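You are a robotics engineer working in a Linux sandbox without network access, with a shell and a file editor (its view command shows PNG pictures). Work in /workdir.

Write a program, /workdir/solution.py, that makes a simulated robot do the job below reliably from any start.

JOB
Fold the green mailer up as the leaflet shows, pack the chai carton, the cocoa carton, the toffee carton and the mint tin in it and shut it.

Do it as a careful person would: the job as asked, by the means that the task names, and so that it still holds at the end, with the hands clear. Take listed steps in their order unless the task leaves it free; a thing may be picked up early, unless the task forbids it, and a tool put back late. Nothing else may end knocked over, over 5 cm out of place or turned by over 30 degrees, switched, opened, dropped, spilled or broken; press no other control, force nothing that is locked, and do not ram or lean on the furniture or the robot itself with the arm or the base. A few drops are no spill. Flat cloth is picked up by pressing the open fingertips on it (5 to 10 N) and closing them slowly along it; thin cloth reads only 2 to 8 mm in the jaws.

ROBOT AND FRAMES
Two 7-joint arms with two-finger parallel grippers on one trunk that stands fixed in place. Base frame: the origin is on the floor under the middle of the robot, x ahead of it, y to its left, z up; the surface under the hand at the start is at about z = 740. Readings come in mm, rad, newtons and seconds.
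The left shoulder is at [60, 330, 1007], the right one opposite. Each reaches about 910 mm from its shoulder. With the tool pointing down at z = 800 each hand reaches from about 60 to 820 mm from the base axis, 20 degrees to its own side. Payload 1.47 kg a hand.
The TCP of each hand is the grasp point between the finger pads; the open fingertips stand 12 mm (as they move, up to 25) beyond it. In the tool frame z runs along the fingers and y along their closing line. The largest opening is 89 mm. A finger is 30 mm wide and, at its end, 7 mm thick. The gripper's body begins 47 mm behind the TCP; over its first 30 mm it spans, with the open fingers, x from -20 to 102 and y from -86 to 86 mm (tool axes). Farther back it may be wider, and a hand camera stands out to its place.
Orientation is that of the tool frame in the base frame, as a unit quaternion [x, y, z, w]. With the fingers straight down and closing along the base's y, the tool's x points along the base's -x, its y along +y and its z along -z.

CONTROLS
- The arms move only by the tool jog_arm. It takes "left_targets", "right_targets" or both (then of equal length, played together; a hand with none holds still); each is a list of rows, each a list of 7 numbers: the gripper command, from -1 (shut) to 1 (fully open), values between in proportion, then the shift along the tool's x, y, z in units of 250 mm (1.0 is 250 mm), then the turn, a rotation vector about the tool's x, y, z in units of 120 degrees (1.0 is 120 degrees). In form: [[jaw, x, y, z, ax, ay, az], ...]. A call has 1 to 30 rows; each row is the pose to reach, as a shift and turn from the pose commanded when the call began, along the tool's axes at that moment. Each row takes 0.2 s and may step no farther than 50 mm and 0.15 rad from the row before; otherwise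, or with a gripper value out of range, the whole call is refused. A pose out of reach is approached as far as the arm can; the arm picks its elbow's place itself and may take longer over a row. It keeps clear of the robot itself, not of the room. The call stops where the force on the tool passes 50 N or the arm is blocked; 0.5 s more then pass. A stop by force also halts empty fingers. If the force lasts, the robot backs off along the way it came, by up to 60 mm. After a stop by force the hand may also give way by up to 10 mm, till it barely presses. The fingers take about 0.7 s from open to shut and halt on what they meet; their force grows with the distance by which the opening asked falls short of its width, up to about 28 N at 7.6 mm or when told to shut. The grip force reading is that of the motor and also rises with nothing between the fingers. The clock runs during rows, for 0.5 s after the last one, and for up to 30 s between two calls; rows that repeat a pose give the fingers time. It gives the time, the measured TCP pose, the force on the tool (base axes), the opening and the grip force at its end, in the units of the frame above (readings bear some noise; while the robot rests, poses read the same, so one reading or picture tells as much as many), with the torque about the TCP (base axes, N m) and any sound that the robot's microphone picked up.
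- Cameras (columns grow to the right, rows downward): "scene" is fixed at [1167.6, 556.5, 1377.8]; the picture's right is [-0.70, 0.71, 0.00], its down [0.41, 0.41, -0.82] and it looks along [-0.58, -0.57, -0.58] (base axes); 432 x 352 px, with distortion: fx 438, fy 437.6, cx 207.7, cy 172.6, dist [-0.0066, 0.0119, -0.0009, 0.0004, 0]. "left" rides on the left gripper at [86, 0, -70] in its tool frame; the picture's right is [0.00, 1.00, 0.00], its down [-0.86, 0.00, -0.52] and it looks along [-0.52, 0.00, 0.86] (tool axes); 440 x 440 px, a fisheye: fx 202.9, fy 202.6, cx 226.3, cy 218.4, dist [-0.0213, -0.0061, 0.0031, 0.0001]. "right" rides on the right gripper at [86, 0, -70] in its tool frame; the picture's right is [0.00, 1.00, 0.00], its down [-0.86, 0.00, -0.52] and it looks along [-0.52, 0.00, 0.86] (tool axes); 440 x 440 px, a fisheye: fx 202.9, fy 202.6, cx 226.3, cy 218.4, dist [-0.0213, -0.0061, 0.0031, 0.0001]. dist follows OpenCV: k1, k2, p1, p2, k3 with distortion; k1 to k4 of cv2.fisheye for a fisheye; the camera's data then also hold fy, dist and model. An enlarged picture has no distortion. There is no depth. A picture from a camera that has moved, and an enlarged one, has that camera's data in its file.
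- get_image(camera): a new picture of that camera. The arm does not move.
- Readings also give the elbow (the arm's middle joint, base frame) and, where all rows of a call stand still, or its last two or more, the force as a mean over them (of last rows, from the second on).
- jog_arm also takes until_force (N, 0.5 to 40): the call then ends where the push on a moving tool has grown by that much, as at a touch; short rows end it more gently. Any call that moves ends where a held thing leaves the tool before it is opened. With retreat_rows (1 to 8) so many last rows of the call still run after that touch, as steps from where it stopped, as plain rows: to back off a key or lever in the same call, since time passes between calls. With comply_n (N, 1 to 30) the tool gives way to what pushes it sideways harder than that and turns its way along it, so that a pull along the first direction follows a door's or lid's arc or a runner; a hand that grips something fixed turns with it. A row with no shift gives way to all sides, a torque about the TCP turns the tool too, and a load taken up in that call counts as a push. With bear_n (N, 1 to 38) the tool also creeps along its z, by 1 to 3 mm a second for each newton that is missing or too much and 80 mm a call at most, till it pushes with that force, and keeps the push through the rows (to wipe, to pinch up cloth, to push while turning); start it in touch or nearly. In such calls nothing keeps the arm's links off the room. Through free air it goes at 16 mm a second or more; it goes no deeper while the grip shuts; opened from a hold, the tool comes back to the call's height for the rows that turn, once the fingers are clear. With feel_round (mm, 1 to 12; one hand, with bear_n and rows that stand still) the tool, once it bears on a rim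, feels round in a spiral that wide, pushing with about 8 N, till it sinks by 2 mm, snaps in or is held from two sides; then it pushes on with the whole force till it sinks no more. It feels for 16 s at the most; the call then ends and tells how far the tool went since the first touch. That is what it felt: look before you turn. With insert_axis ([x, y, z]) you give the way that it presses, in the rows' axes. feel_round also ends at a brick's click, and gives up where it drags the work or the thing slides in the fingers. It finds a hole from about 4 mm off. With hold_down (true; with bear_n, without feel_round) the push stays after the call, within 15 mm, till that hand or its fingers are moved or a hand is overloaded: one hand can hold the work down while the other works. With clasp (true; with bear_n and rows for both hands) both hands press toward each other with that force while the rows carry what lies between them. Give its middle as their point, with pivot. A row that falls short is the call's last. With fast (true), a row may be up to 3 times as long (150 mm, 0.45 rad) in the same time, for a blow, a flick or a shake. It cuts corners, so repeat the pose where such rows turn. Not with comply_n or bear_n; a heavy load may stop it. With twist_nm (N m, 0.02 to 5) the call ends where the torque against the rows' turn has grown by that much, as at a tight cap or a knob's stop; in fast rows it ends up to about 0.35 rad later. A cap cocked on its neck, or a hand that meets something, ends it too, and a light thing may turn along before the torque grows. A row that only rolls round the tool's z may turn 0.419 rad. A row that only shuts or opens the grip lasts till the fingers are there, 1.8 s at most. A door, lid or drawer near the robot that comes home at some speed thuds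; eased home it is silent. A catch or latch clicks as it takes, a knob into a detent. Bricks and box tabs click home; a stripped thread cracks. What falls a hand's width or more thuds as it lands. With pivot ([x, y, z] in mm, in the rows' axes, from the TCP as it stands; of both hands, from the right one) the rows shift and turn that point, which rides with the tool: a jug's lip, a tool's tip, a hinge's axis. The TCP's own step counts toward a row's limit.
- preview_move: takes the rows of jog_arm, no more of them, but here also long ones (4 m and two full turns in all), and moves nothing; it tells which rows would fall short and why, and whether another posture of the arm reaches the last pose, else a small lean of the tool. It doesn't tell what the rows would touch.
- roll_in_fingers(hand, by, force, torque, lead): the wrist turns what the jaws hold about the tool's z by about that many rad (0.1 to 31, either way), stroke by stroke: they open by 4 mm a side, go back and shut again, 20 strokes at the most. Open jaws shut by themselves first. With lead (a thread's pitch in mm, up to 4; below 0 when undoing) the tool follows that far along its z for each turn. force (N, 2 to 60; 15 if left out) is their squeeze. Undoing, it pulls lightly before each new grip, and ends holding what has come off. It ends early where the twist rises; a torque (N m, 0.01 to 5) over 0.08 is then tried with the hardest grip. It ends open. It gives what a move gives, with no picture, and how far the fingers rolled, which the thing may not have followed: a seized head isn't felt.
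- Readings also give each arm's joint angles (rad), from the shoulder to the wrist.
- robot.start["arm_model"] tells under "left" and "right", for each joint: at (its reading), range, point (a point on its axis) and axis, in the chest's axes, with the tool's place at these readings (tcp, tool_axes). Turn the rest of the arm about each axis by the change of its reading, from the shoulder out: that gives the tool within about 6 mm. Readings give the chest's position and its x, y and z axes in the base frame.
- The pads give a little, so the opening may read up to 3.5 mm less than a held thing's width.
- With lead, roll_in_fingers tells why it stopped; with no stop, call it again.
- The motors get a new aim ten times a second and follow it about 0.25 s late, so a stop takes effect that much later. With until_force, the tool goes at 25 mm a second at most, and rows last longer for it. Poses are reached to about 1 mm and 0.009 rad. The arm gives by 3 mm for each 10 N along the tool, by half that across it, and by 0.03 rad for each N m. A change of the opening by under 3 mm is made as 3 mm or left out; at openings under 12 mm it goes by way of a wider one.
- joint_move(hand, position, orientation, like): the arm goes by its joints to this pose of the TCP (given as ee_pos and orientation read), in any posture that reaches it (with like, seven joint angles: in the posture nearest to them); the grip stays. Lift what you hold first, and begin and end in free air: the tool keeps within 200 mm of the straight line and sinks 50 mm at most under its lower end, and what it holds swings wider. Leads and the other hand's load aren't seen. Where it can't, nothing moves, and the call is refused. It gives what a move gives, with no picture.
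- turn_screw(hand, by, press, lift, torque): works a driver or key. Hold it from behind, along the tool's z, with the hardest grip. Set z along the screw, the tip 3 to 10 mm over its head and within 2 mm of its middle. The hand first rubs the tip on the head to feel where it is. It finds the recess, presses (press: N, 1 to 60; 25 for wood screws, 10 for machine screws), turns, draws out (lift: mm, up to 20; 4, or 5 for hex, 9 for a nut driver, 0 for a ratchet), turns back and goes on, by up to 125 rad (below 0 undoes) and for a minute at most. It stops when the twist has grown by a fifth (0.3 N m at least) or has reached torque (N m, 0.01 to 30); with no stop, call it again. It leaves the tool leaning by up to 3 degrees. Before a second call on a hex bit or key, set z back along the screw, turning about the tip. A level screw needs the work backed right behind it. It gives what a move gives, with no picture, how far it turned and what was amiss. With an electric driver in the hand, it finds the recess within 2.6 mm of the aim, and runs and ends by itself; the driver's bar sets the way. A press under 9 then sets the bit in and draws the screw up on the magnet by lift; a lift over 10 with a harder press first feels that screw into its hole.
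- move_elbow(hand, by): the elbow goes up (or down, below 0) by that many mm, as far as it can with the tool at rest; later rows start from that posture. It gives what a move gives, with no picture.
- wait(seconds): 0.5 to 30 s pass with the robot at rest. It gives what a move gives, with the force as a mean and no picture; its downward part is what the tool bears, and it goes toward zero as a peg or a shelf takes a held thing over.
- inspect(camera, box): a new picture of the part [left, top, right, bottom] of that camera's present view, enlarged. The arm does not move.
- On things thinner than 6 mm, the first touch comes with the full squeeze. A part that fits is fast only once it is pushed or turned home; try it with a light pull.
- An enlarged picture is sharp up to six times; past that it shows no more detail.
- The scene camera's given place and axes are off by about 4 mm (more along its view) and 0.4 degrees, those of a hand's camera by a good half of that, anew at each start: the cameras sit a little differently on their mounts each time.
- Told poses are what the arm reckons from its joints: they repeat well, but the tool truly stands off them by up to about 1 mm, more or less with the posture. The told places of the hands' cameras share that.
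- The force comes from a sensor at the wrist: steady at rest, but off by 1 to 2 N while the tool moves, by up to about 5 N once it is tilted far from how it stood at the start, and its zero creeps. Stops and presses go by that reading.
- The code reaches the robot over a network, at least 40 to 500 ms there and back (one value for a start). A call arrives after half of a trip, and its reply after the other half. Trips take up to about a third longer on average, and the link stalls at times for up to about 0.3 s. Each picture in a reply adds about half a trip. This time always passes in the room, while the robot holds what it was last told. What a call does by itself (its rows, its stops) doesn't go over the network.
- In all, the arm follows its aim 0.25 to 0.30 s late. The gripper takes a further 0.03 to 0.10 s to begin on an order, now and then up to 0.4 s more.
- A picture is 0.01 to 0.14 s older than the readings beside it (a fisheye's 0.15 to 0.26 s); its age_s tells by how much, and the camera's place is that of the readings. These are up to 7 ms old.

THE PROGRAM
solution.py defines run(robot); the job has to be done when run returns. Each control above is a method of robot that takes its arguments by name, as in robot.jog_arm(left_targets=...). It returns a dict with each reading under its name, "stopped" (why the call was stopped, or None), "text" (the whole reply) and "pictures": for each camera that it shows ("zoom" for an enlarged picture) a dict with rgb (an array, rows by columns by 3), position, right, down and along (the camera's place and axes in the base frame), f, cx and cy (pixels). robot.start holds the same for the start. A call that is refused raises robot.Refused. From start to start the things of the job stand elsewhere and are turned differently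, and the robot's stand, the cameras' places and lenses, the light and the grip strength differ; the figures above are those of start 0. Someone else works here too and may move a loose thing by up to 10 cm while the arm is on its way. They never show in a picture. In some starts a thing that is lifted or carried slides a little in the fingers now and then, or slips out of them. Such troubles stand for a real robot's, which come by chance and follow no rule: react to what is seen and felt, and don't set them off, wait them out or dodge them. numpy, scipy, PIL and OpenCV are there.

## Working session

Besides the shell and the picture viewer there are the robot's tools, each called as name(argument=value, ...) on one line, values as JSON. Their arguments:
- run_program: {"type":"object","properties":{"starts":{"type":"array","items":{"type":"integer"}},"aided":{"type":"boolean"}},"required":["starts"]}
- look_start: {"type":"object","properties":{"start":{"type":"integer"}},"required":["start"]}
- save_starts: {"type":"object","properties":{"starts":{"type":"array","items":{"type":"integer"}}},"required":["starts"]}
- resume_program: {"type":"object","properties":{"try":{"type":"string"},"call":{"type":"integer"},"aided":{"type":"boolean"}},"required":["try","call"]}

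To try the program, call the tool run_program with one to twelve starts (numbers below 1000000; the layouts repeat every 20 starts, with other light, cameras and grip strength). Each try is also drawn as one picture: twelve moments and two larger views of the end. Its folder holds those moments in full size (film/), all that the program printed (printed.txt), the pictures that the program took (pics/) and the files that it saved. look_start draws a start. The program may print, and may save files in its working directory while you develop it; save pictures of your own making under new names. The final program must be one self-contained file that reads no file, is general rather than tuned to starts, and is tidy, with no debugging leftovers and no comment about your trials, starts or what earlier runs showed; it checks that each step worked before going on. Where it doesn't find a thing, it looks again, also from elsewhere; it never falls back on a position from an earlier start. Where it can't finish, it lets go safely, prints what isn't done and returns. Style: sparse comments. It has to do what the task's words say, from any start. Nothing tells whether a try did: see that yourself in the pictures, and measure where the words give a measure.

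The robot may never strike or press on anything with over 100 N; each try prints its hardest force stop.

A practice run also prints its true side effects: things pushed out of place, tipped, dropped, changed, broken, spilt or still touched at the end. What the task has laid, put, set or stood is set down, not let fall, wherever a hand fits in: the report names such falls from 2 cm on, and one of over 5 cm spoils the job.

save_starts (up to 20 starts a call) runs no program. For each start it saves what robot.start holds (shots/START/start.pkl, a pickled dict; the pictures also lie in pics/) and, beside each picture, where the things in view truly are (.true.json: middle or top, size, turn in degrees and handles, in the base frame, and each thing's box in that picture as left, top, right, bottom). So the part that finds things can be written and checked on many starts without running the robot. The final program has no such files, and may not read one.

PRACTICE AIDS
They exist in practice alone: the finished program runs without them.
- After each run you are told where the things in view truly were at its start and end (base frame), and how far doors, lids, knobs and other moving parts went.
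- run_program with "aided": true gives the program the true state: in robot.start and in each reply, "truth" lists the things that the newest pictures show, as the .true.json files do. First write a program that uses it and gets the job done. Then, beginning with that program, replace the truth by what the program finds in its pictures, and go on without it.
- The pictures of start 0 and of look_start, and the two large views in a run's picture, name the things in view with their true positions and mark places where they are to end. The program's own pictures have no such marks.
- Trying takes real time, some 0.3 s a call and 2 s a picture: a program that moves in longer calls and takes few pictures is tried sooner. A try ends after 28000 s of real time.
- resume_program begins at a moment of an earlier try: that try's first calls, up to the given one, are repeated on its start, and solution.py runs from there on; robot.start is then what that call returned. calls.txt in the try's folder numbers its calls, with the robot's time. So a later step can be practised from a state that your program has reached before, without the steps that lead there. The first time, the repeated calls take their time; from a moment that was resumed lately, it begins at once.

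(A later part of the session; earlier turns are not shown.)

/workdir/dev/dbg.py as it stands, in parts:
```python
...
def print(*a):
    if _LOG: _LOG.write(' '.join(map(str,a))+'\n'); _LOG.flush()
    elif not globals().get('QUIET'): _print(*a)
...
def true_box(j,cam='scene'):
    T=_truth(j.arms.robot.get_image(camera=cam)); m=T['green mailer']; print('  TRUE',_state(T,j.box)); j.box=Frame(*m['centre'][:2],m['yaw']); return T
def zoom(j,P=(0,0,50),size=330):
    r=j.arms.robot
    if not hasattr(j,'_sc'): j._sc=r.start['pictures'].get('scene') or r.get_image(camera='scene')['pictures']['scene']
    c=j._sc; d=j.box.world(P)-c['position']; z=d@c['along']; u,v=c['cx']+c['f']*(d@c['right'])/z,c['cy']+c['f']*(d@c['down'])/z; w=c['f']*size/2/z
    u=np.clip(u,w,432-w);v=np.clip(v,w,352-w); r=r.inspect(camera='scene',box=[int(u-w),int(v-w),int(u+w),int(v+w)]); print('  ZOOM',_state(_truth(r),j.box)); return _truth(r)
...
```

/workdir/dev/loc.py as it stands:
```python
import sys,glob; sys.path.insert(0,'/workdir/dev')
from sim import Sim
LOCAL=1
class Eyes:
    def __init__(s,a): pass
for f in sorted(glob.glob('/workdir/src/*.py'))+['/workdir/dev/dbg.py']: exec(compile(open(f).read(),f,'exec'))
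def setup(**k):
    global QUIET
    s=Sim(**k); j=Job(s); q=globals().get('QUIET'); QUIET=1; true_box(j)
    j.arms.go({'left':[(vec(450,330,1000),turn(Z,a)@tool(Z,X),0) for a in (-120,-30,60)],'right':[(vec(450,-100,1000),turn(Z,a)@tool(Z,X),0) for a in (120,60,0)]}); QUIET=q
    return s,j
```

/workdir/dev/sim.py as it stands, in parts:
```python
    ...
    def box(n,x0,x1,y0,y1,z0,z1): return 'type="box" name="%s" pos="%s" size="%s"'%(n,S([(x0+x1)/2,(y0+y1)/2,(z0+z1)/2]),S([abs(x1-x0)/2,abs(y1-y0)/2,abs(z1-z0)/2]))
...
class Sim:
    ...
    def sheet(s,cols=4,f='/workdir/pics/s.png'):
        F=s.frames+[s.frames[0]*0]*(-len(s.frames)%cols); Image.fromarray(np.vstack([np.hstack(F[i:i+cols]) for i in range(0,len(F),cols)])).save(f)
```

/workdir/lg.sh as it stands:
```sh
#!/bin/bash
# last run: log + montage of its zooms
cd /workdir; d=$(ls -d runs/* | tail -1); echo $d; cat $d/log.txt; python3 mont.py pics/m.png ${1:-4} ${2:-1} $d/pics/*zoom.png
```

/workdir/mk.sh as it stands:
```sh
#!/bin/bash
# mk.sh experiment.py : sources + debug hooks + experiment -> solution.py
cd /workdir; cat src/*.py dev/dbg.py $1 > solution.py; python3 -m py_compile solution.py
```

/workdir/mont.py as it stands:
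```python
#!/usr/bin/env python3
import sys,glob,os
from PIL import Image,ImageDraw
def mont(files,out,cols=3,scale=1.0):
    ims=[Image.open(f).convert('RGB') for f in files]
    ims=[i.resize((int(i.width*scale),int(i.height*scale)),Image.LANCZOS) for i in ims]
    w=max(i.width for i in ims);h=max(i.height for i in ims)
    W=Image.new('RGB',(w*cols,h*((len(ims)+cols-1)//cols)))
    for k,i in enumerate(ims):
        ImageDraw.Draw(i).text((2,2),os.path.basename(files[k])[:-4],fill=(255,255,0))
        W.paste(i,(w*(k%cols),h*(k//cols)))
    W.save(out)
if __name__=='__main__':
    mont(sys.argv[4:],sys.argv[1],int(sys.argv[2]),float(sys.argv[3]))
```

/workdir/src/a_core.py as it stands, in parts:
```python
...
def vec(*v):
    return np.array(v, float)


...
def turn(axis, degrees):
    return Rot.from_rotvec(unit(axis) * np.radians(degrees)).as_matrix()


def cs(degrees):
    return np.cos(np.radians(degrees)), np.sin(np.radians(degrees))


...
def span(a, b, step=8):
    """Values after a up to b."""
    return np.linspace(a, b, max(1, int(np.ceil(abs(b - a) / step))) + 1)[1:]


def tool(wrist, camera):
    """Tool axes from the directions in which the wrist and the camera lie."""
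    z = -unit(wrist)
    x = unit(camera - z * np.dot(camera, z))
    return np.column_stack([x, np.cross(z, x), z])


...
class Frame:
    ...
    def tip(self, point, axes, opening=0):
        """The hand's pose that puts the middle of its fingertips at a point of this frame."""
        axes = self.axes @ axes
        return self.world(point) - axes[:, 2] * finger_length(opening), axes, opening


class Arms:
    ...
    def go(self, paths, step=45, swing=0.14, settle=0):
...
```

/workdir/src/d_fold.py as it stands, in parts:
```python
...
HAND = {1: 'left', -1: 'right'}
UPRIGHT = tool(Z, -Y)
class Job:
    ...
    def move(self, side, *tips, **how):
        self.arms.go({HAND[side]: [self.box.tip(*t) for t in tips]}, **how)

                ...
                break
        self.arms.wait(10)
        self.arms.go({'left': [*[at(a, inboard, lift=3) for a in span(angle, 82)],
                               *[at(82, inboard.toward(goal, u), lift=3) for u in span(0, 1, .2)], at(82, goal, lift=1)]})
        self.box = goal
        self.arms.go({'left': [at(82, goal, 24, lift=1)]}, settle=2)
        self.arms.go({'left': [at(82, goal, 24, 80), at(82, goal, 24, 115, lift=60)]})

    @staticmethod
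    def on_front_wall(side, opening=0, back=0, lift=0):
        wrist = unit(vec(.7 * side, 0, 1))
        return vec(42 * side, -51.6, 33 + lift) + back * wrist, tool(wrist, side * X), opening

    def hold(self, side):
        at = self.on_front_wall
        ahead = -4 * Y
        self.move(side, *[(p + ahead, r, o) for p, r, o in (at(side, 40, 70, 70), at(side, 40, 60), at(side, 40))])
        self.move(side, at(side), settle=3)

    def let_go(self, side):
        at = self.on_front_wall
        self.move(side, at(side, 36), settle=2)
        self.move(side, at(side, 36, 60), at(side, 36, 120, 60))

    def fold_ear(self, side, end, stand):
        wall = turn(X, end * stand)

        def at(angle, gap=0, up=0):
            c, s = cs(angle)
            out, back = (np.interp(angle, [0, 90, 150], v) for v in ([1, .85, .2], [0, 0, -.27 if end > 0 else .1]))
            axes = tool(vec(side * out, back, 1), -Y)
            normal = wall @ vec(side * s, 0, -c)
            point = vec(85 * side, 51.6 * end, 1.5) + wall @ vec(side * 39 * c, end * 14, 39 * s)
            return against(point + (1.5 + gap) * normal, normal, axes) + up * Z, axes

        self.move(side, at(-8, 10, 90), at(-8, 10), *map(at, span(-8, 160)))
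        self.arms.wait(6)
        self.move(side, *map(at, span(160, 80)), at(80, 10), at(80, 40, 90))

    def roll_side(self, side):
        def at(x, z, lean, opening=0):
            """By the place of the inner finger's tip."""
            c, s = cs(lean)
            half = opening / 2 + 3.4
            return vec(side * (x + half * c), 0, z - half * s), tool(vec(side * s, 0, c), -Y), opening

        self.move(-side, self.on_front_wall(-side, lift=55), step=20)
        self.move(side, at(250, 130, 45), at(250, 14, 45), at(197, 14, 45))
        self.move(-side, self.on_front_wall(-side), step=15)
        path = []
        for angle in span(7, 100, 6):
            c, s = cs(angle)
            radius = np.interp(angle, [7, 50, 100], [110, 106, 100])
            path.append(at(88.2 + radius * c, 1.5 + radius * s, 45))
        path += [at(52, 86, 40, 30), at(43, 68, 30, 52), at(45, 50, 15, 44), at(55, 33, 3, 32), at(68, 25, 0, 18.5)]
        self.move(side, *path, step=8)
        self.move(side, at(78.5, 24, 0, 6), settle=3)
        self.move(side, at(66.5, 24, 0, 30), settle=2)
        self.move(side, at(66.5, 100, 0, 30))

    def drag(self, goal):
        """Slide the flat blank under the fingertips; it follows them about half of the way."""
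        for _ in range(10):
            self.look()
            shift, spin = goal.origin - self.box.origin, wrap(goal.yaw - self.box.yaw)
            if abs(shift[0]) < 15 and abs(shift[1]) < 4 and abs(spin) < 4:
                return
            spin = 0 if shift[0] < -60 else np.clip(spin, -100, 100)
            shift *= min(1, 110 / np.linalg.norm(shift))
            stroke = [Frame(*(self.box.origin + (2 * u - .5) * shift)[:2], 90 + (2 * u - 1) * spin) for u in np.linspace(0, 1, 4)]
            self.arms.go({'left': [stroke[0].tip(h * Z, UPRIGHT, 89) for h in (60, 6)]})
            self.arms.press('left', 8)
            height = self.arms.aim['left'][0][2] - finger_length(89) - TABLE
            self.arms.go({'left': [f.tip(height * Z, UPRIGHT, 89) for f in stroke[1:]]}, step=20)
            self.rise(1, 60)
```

View /workdir/pics/s.png

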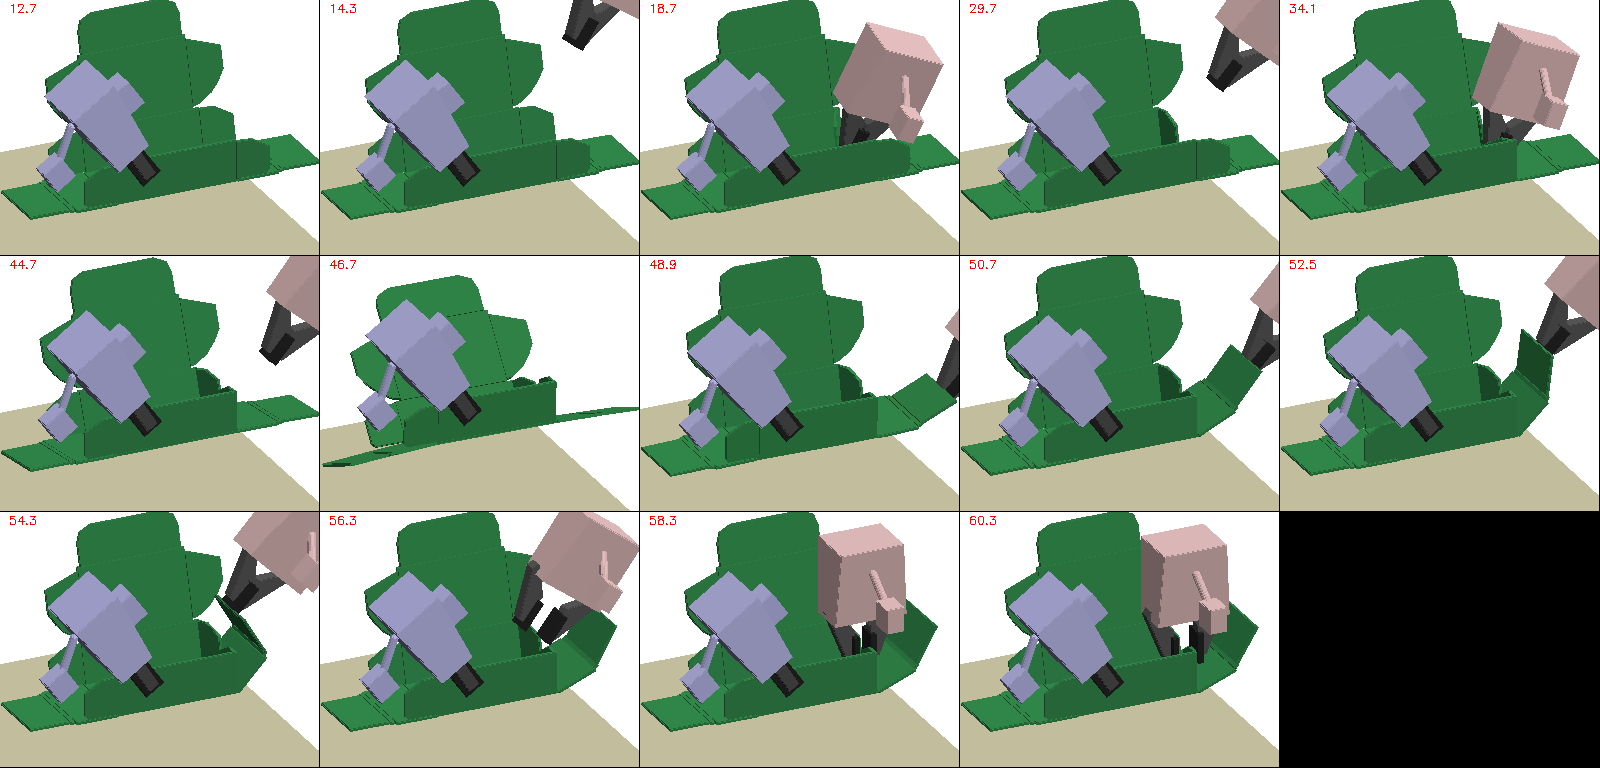

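```bash
cd /workdir && python3 - <<'E'
s=open('src/d_fold.py').read()
a=s.index("    def roll_side(self"); b=s.index("    def drag(self")
s=s[:a]+'''    @staticmethod
    def on_side_wall(side, opening=0, lift=0):
        return vec(84.9 * side, 0, 22 + lift), UPRIGHT, opening

    def roll_side(self, side, tipping):
        """Raise a side flap from below, roll it over the ears and squeeze it home.

        The other hand tips the box by some degrees at first where the table is under the flap."""
        def tipped(by, point, axes, opening):
            edge, tilt = vec(-89 * side, 0, 0), turn(Y, -side * by)
            return self.box.tip(edge + tilt @ (point - edge) + by / 25 * Z, tilt @ axes, opening)

        def finger(x, z, lean, opening=0):
            """By the place of the inner finger's tip."""
            c, s = cs(lean)
            half = opening / 2 + 3.4
            return vec(side * (x + half * c), 0, z - half * s), tool(vec(side * s, 0, c), -Y), opening

        worker, holder = HAND[side], HAND[-side]
        grip = self.on_side_wall(-side) if tipping else self.on_front_wall(-side)
        self.move(side, finger(270, 190, 50))
        self.arms.go({holder: [tipped(by, *grip) for by in span(0, tipping)]}, swing=.1)
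        self.arms.go({worker: [tipped(tipping, *finger(x, z, 90)) for x, z in ((250, 0), (240, -42), (170, -42))]})
        paths = {worker: [], holder: []}
        for angle in span(-27, 93, 6):
            c, s = cs(angle)
            lean = np.clip(112 - angle, 45, 90)
            by = max(0, tipping + lean - 90)
            paths[worker].append(tipped(by, *finger(88.2 + 82 * c, 1.5 + 82 * s, lean)))
            paths[holder].append(tipped(by, *grip))
        self.arms.go(paths, step=15)
        over = [(62, 88, 45, 10), (48, 76, 40, 44), (44, 62, 30, 52), (47, 46, 15, 44), (56, 32, 3, 32), (66, 24, 0, 22)]
        self.move(side, *[finger(*key) for key in over], step=7)
        self.move(side, self.on_side_wall(side), settle=4)

'''+s[b:]
open('src/d_fold.py','w').write(s)
E
cat > /tmp/t.py <<'E'
exec(open('/workdir/dev/loc.py').read())
ALLCON=1
s,j=setup(c=(470,20),edge=122,mu=(.35,.35),angles={'back wall':78,'front wall':81})
s.view=[(-105,20,450,(0,0,70))]
try:
    QUIET=1
    j.hold(-1)
    for end in (1,-1): j.fold_ear(1,end,77 if end>0 else 90)
    s.every=8; QUIET=0
    j.roll_side(1,0); s.every=0
    j.let_go(-1)
    for end in (1,-1): j.fold_ear(-1,end,86)
    s.every=8
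    j.roll_side(-1,40)
except Failed as e: print(e)
s.sheet(5)
E
python3 /tmp/t.py | cut -c1-250
```

```text
t46 |L 272,-0,187 o0 |    
t46 |    
t48 |L 170,-0,-45 o0 |R F-2,3,1 T22,-12,50 |    
t53 |L 87,0,81 o0 F1,0,1 |R F-1,0,2 | M -5,0,2 90 t0 rbe=85 riw=25 row=74 rwt=31   Lpadp|riw:2 Lribp|riw:1
t54 |L 69,-0,76 o31 F-7,-1,53 T-2,21,0 |R F2,-2,2 T-8,12,-30 | rbe=83 riw=41 row=69 rwt=68 force  Lpadn|riw:52 rbe|riw:46 rbe|row:8
force
```

View /workdir/pics/s.png

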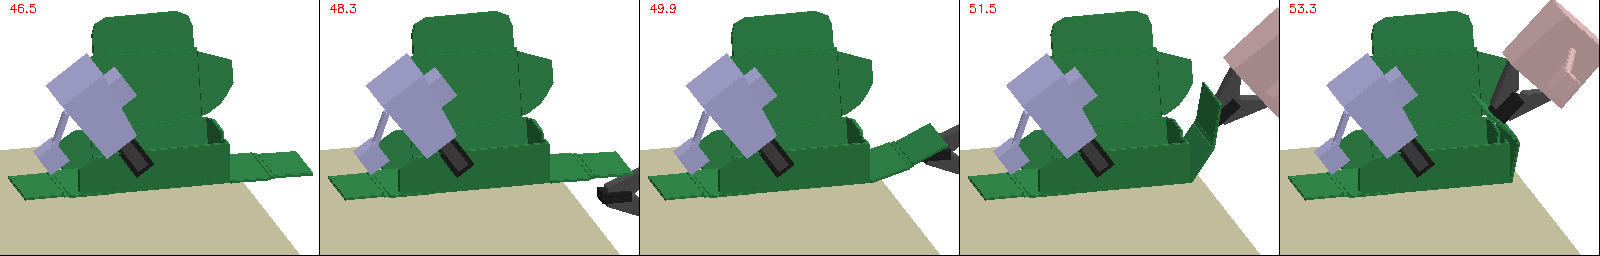

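```bash
cd /workdir && python3 - <<'E'
s=open('src/d_fold.py').read()
a=s.index("        def finger(x, z"); b=s.index("    def drag(self")
s=s[:a]+'''        def finger(x, z, lean, opening=55, which=1):
            """By the place of the inner (1) or outer (-1) pad's tip."""
            c, s = cs(lean)
            half = which * opening / 2
            return vec(side * (x + half * c), 0, z - half * s), tool(vec(side * s, 0, c), -Y), opening

        worker, holder = HAND[side], HAND[-side]
        grip = self.on_side_wall(-side) if tipping else self.on_front_wall(-side)
        self.move(side, finger(250, 210, 50))
        self.arms.go({holder: [tipped(by, *grip) for by in span(0, tipping)]}, swing=.1)
        self.arms.go({worker: [tipped(tipping, *finger(x, z, 90)) for x, z in ((250, 30), (240, -45), (172, -45))]})
        paths = {worker: [], holder: []}
        for angle in span(-27, 108, 6):
            c, s = cs(angle)
            lean = np.clip(115 - angle, 50, 90)
            by = max(0, tipping + lean - 90)
            paths[worker].append(tipped(by, *finger(88.2 + 87 * c, 1.5 + 87 * s, lean)))
            paths[holder].append(tipped(by, *grip))
        self.arms.go(paths, step=15)
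        over = [(42, 50, 55), (42, 30, 55), (40, 15, 50), (34, 5, 42), (26, 0, 30), (23, 0, 20)]
        self.move(side, *[finger(90.5, *key, -1) for key in over], step=4, swing=.08)
        self.move(side, self.on_side_wall(side), settle=4)

'''+s[b:]
open('src/d_fold.py','w').write(s)
E
python3 /tmp/t.py | cut -c1-250
```

```text
t46 |L 268,-0,189 o55 |    
t46 |    
t48 |L 172,-0,-72 o55 |    
t54 |L 79,0,63 o55 F1,0,1 | M -5,-0,2 90 t0 rbe=84 riw=38 row=73 rwt=41   Lpadp|riw:1 Lribp|riw:1 rfe|row:0
t58 |L 80,0,24 o21 F-5,0,2 |R -41,-52,33 o3 F4,-1,0 T-11,0,-31 | rbe=89 riw=108 row=89 rwt=60   Lpadn|row:2 rbe|riw:32 rbe|row:2 rbe|rwt:48 rfe|riw:5 rfe|row:1
t59 |L 84,-0,22 o8 F-2,-3,-2 T43,7,144 |R F1,2,4 T-5,-46,-94 | M -2,-0,2 90 t0 bw=79 riw=94 rwt=86  ['click'] rbe|riw:51 rbe|rwt:193 rfe|riw:22 rfe|row:3
t61 |L 85,-0,21 o8 F-0,-1,1 T-2,22,17 |R -42,-52,33 o36 | M -1,-1,3 90 t1    rbe|riw:13 rbe|rwt:171 rfe|riw:12 rfe|row:2
t62 |R -111,-52,191 o36 |    rbe|riw:11 rbe|rwt:151 rfe|riw:7 rfe|row:1
t68 |L F1,2,-0 T7,3,-35 |R -77,1,14 o0 F-1,-1,0 | M 0,0,4 90 t2 bw=84 fw=85 lbe=111 llw=-2 riw=91 rwt=90   Rpadn|lbe:3 rbe|riw:11 rbe|rwt:130 rfe|riw:9 rfe|row:1 rfe|rwt:1
t70 |R -55,23,11 o0 F-1,-2,-0 | M 0,5,5 90 t2 lbe=153   rbe|riw:1 rbe|row:0 rbe|rwt:18 rfe|riw:1 rfe|row:0 rfe|rwt:1
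t76 | M 0,6,5 90 t3    rbe|rwt:11 rfe|rwt:1
t79 |L F-1,-1,-0 T-2,-3,31 |R -139,32,103 o0 | lbe=87   rbe|riw:0 rbe|rwt:10 rfe|riw:0 rfe|row:0 rfe|rwt:1
t85 |L F1,-1,-0 T-7,-1,16 |R -55,-23,14 o0 F-1,2,-0 | M 0,3,5 91 t2 lfe=161   Rpadn|lfe:3 Rpadp|lbe:1 rbe|riw:2 rbe|row:0 rbe|rwt:5 rfe|riw:2 rfe|row:0 rfe|rwt:2
t91 |    rbe|riw:1 rbe|rwt:2 rfe|riw:1 rfe|rwt:2
t94 |L |R -139,-32,103 o0 | lbe=78 lfe=91   Rpadp|lbe:1 rbe|riw:2 rbe|row:1 rbe|rwt:2 rfe|riw:1 rfe|row:1 rfe|rwt:2
t96 |R -268,-0,189 o55 |    rbe|riw:1 rbe|row:1 rbe|rwt:2 rfe|riw:1 rfe|row:0 rfe|rwt:1
t98 |L 100,-0,21 o9 F-0,0,-1 T-2,-19,1 | M 24,3,63 90 t39 low=-4   rbe|riw:1 rbe|row:1 rbe|rwt:2 rfe|riw:1 rfe|row:0 rfe|rwt:1
t100 |R -158,0,114 o55 |    rbe|riw:1 rbe|row:1 rbe|rwt:2 rfe|riw:1 rfe|row:0 rfe|rwt:1
t106 |L 85,-0,21 o9 F2,0,-2 T-3,-32,1 |R -79,0,63 o55 F-2,-0,1 | M 0,3,4 90 t1 lbe=88 lfe=89 liw=35 low=80 lwt=39   Rpadn|liw:1 Rpadp|low:1 Rribn|liw:1 lbe|low:0 rbe|riw:2 rbe|row:1 rbe|rwt:3 rfe|riw:2 rfe|row:1 rfe|rwt:1
t110 |R -80,0,23 o20 F-1,0,2 | liw=86 low=90 lwt=79   lbe|low:0 rbe|riw:3 rbe|row:1 rbe|rwt:2 rfe|riw:2 rfe|row:1 rfe|rwt:1
t112 |L F5,-4,-3 T1,-39,-8 |R -85,-0,22 o9 F-5,4,2 T-2,-7,70 | liw=90 lwt=90  ['click'] lbe|liw:4 lbe|low:4 lbe|lwt:3 lfe|liw:4 lfe|low:3 lfe|lwt:2 rbe|riw:2 rbe|row:1 rbe|rwt:2 rfe|riw:2 rfe|row:0 rfe|rwt:2
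```

View /workdir/pics/s.png

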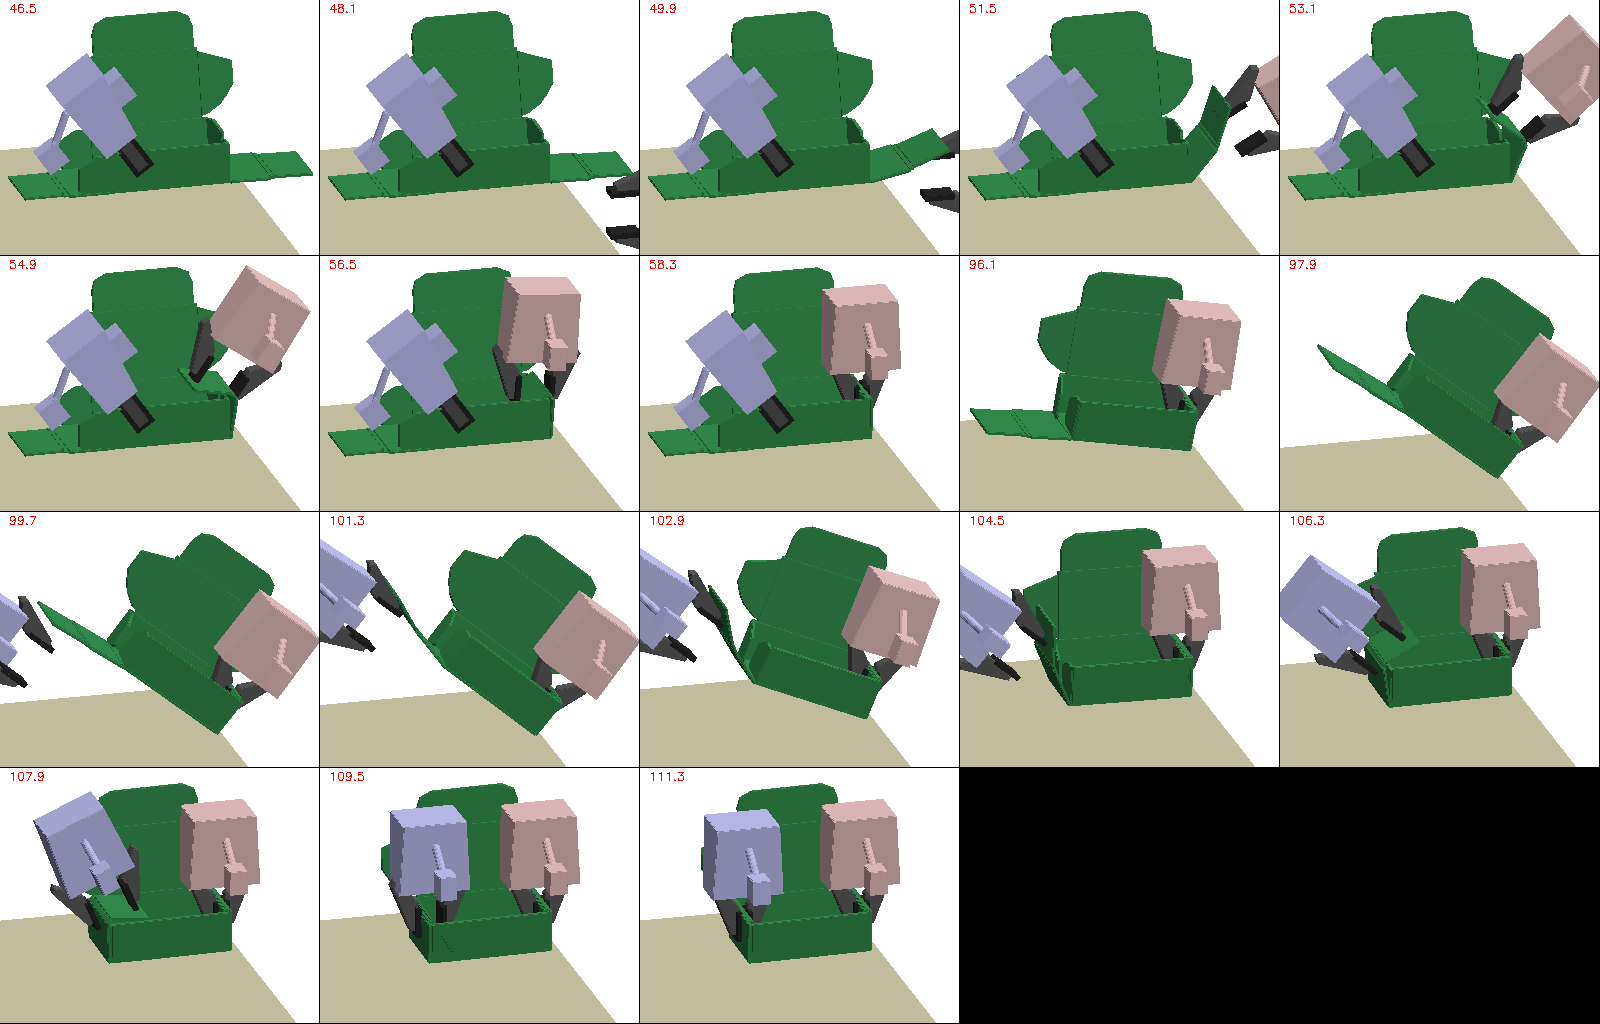

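```bash
cd /workdir && cat > dev/e7.py <<'E'
JOINTS=1
def run(robot):
    j=Job(robot); T=true_box(j)
    try:
        j.hold(-1)
        for end in (1,-1): j.fold_ear(1,end,75 if end>0 else 90)
        zoom(j)
        j.roll_side(1,0); zoom(j)
        j.let_go(-1); zoom(j)
        for end in (1,-1): j.fold_ear(-1,end,86)
        zoom(j)
        j.roll_side(-1,40); zoom(j)
        for s in (1,-1): j.move(s,j.on_side_wall(s,36),j.on_side_wall(s,36),j.on_side_wall(s,36,150))
    except Failed as e: print('FAILED',e)
    true_box(j); zoom(j)
E
./mk.sh dev/e7.py
```

```text
(no output)
```

resume_program(try="017_start7", call=78, aided=true)

```text
start 7: the program ran to its end; ended at 301 s after 41 calls; force stops 0; side effects: none; picture: runs/018_start7/film.png
truly, at the start (base frame, mm): green mailer middle [521.0, -86.0, 741.0], turned 30.0 degrees; chai carton middle [881.0, -280.0, 751.0], turned -121.0 degrees; green mailer inside top [519.0, -82.0, 743.0], turned 30.0 degrees; cocoa carton middle [799.0, -17.0, 750.0], turned 133.0 degrees; toffee carton middle [817.0, -117.0, 750.0], turned 93.0 degrees; mint tin middle [719.0, -222.0, 749.0], turned -20.0 degrees; green mailer lid middle [442.0, 52.0, 741.0], turned to -0.0 degrees (shut 90.0, open 0.0); green mailer tuck flap middle [405.0, 118.0, 741.0], turned to -0.0 degrees (shut 90.0, open 0.0); green mailer right lid wing middle [527.0, 102.0, 741.0], turned to 0.0 degrees (shut 90.0, open 0.0); green mailer back wall middle [481.0, -16.0, 741.0], turned to -0.0 degrees (shut 90.0, open 0.0); leaflet middle [499.0, -416.0, 873.0], turned 179.0 degrees; green mailer left lid wing middle [357.0, 4.0, 741.0], turned to 0.0 degrees (shut 90.0, open 0.0); green mailer right back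 ear middle [575.0, 36.0, 741.0], turned to 0.0 degrees (shut 90.0, open 0.0); green mailer left back ear middle [389.0, -71.0, 741.0], turned to 0.0 degrees (shut 90.0, open 0.0); green mailer left inner wall middle [364.0, -176.0, 741.0], turned to -0.0 degrees (shut 90.0, open 0.0); green mailer left front ear middle [468.0, -208.0, 741.0], turned to -0.0 degrees (shut 90.0, open 0.0)
truly, at the end (base frame, mm): green mailer middle [498.0, 14.0, 768.0], turned 88.0 degrees; chai carton middle [881.0, -280.0, 751.0], turned -121.0 degrees; green mailer inside top [494.0, 14.0, 767.0], turned 88.0 degrees; cocoa carton middle [799.0, -17.0, 750.0], turned 133.0 degrees; toffee carton middle [817.0, -117.0, 750.0], turned 93.0 degrees; mint tin middle [719.0, -222.0, 749.0], turned -20.0 degrees; green mailer left inner wall middle [462.0, -83.0, 822.0], turned to 63.9 degrees (shut 90.0, open 0.0); green mailer right wall top middle [470.0, 101.0, 819.0], turned to 76.8 degrees (shut 90.0, open 0.0); green mailer left front ear middle [507.0, -72.0, 811.0], turned to 86.2 degrees (shut 90.0, open 0.0); green mailer right front ear middle [513.0, 99.0, 811.0], turned to 89.4 degrees (shut 90.0, open 0.0); green mailer left wall top middle [468.0, -109.0, 810.0], turned to 42.9 degrees (shut 90.0, open 0.0); green mailer right inner wall middle [485.0, 96.0, 795.0], turned to 102.3 degrees (shut 90.0, open 0.0); green mailer right outer wall middle [486.0, 103.0, 793.0], turned to 89.6 degrees (shut 90.0, open 0.0); green mailer left outer wall middle [482.0, -92.0, 788.0], turned to 50.8 degrees (shut 90.0, open 0.0); green mailer front wall middle [530.0, 13.0, 821.0], turned to 81.9 degrees (shut 90.0, open 0.0); green mailer right back ear middle [430.0, 123.0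, 748.0], turned to 16.9 degrees (shut 90.0, open 0.0)
truly, parts that move: green mailer lid turns from 90 (shut) to 0 (open) degrees: -0 at the start, -0.6 to 0.7 on the way, -0.4 at the end; green mailer tuck flap turns from 90 (shut) to 0 (open) degrees: -0 at the start, -0 to -0 on the way, 0 at the end; green mailer right lid wing turns from 90 (shut) to 0 (open) degrees: 0 at the start, -1.3 to 0 on the way, -1.2 at the end; green mailer back wall turns from 90 (shut) to 0 (open) degrees: -0 at the start, -0 to 137.6 on the way, 26.7 at the end; green mailer left lid wing turns from 90 (shut) to 0 (open) degrees: 0 at the start, 0 to 0 on the way, 0 at the end; green mailer right back ear turns from 90 (shut) to 0 (open) degrees: 0 at the start, -2.2 to 33.8 on the way, 16.9 at the end; green mailer left back ear turns from 90 (shut) to 0 (open) degrees: 0 at the start, -1.4 to 0 on the way, -1.3 at the end; green mailer left inner wall turns from 90 (shut) to 0 (open) degrees: -0 at the start, -0 to 110.2 on the way, 63.9 at the end
```

```bash
cd /workdir; ./lg.sh 3 | cut -c1-260
```

```text
runs/018_start7
  TRUE M 470,20,742 90 t0 bw=75 fw=81
t160 |R -43,-57,32 o40 F0,1,-0 q0.6,0.5,-0.2,2.1,1.2,0.7,1.1 | M 0,0,2 90 t0 bw=75 fw=81   
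t162 |R -43,-53,32 o3 F0,1,0 q | fw=90   
t169 |L 77,4,20 o0 q0.1,0.3,0.2,2.3,0.9,0.6,-0.5 | bw=25   
t172 |L 55,26,14 o0 F0,-0,-1 q0.4,0.4,0.1,2.1,0.4,0.8,0.2 |    
t179 q |    
t182 |L 139,35,109 o0 q-0.1,-0.0,0.2,2.5,1.0,0.9,-0.6 |    
t189 |L 56,-23,13 o0 F0,1,-1 q0.5,0.3,-0.0,2.3,0.4,0.4,0.2 | bw=27 rfe=160   
t196 q |    
t200 |L 139,-31,101 o0 F0,0,-1 q-0.1,0.2,0.2,2.3,0.9,0.9,-0.6 | rfe=94   
  ZOOM M 0,0,2 90 t0 fw=90 rfe=94
t203 |L 268,-0,188 o55 F1,-0,-0 q-0.3,0.0,-0.0,2.2,0.8,1.4,-0.7 |    
t204 |L 269,-0,189 o55 F-0,-0,-1 q |    
t207 |L 172,-1,-73 o55 F0,0,-1 q-0.5,1.2,0.1,1.8,1.2,1.5,-1.4 |    
t213 |L 80,-1,65 o56 F3,-0,1 |R -45,-53,32 o3 F-2,1,-0 q-0.1,0.3,0.2,2.4,1.3,0.8,-0.9 | M -2,1,2 91 t0 riw=12 row=91 rwt=30   
t219 |L 79,-2,27 o22 F-1,-0,5 |R -44,-53,32 o3 F-1,0,-1 q0.5,0.3,0.0,2.2,-0.0,0.6,0.5 | M -1,-0,2 90 t0 riw=59 rwt=99   
t221 |L 81,-2,26 o20 F-2,0,8 T21,37,6 |R -43,-53,32 o3 F1,1,-2 T-13,-7,-16 q | M 0,0,1 90 t0 rfe=89 riw=65 rwt=96   
  ZOOM M 0,0,1 90 t0 bw=28 fw=90 rfe=89 riw=65 row=89 rwt=96
t224 |R -43,-53,33 o36 F-0,1,-1 q | M 1,1,1 90 t0    
t227 |R -111,-53,190 o36 F0,1,-1 q0.6,0.1,-0.3,2.1,0.8,1.0,1.3 |    
  ZOOM M 1,1,1 90 t0 bw=28 fw=90 rfe=89 riw=65 row=89 rwt=96
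t236 |R -78,0,13 o0 F0,1,-0 q0.8,0.4,-0.4,2.2,1.1,0.7,-0.5 | M 2,1,1 90 t0 riw=67 rwt=94   
t238 |R -56,22,11 o0 F1,1,-0 q0.9,0.5,-0.5,2.0,0.7,0.9,0.0 | bw=25   
t245 q |    
t249 |R -140,32,103 o0 F0,2,-1 T-18,-9,-16 q0.6,-0.0,-0.4,2.5,1.1,0.8,-0.6 | fw=86 riw=70 rwt=93   
t255 |L 83,-2,27 o17 F2,1,10 T-0,32,-1 |R -57,-24,14 o0 F-0,1,-1 q1.1,0.4,-0.5,2.2,0.7,0.5,0.0 | fw=83 lfe=156 riw=84 rwt=83   
t262 q |    
t266 |R -140,-32,103 o0 F0,1,-0 q0.5,0.2,-0.4,2.3,1.1,0.9,-0.6 | lfe=92 riw=89 rwt=79   
  ZOOM M 2,1,1 90 t0 bw=25 fw=82 lfe=92 rfe=89 riw=89 row=90 rwt=79
t270 |R -268,-1,189 o55 F0,1,-1 q0.3,0.0,-0.6,2.3,0.9,1.3,-0.7 | M 2,0,1 90 t0    
t273 |L 99,-1,23 o9 F-0,-1,3 q-0.1,0.3,0.3,2.4,1.1,0.7,-0.8 | M 18,2,58 90 t40 bw=22 rbe=34 riw=108 rwt=73   
t276 |R -160,-1,114 o55 F-0,1,-1 q0.4,0.1,-0.4,2.4,1.2,1.0,-0.8 |    
t283 |L 84,-2,26 o9 F1,0,8 |R -82,-2,64 o56 F-2,1,0 T-10,-13,-18 q0.5,0.3,0.0,2.2,-0.0,0.6,0.5 0.6,0.3,-0.3,2.3,1.4,0.9,-0.9 | M -1,-0,2 90 t1 lfe=123 liw=12 low=94 lwt=28 rbe=17 riw=105 rwt=75   
t289 |R -82,-2,23 o20 F2,-1,0 q1.1,0.4,-0.5,2.2,0.3,0.7,0.3 | M -1,1,1 90 t0 lfe=89 liw=84 low=89 lwt=81   
t291 |R -86,-2,23 o9 F1,1,3 q | M -1,-0,1 90 t0 liw=110 lwt=70   
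  ZOOM M -1,-0,1 90 t0 lfe=90 liw=110 low=90 lwt=70 rbe=17 rfe=90 riw=105 row=90 rwt=75
t295 |L 85,-0,172 o36 F0,-0,-1 q0.5,0.0,0.0,2.1,0.0,1.0,0.5 | M -2,-0,1 90 t0 bw=27 riw=103   
t299 |R -86,-1,172 o36 q1.2,0.1,-0.6,2.0,0.1,1.0,0.5 | M -6,-28,28 88 t31 lfe=86 liw=64 low=51 lwt=43   
  TRUE M -6,-28,28 88 t31 fw=82 lfe=86 liw=64 low=51 lwt=43 rbe=17 rfe=89 riw=102 row=90 rwt=77
  ZOOM M 0,0,28 88 t31 fw=82 lfe=86 liw=64 low=51 lwt=43 rbe=17 rfe=89 riw=102 row=90 rwt=77
```

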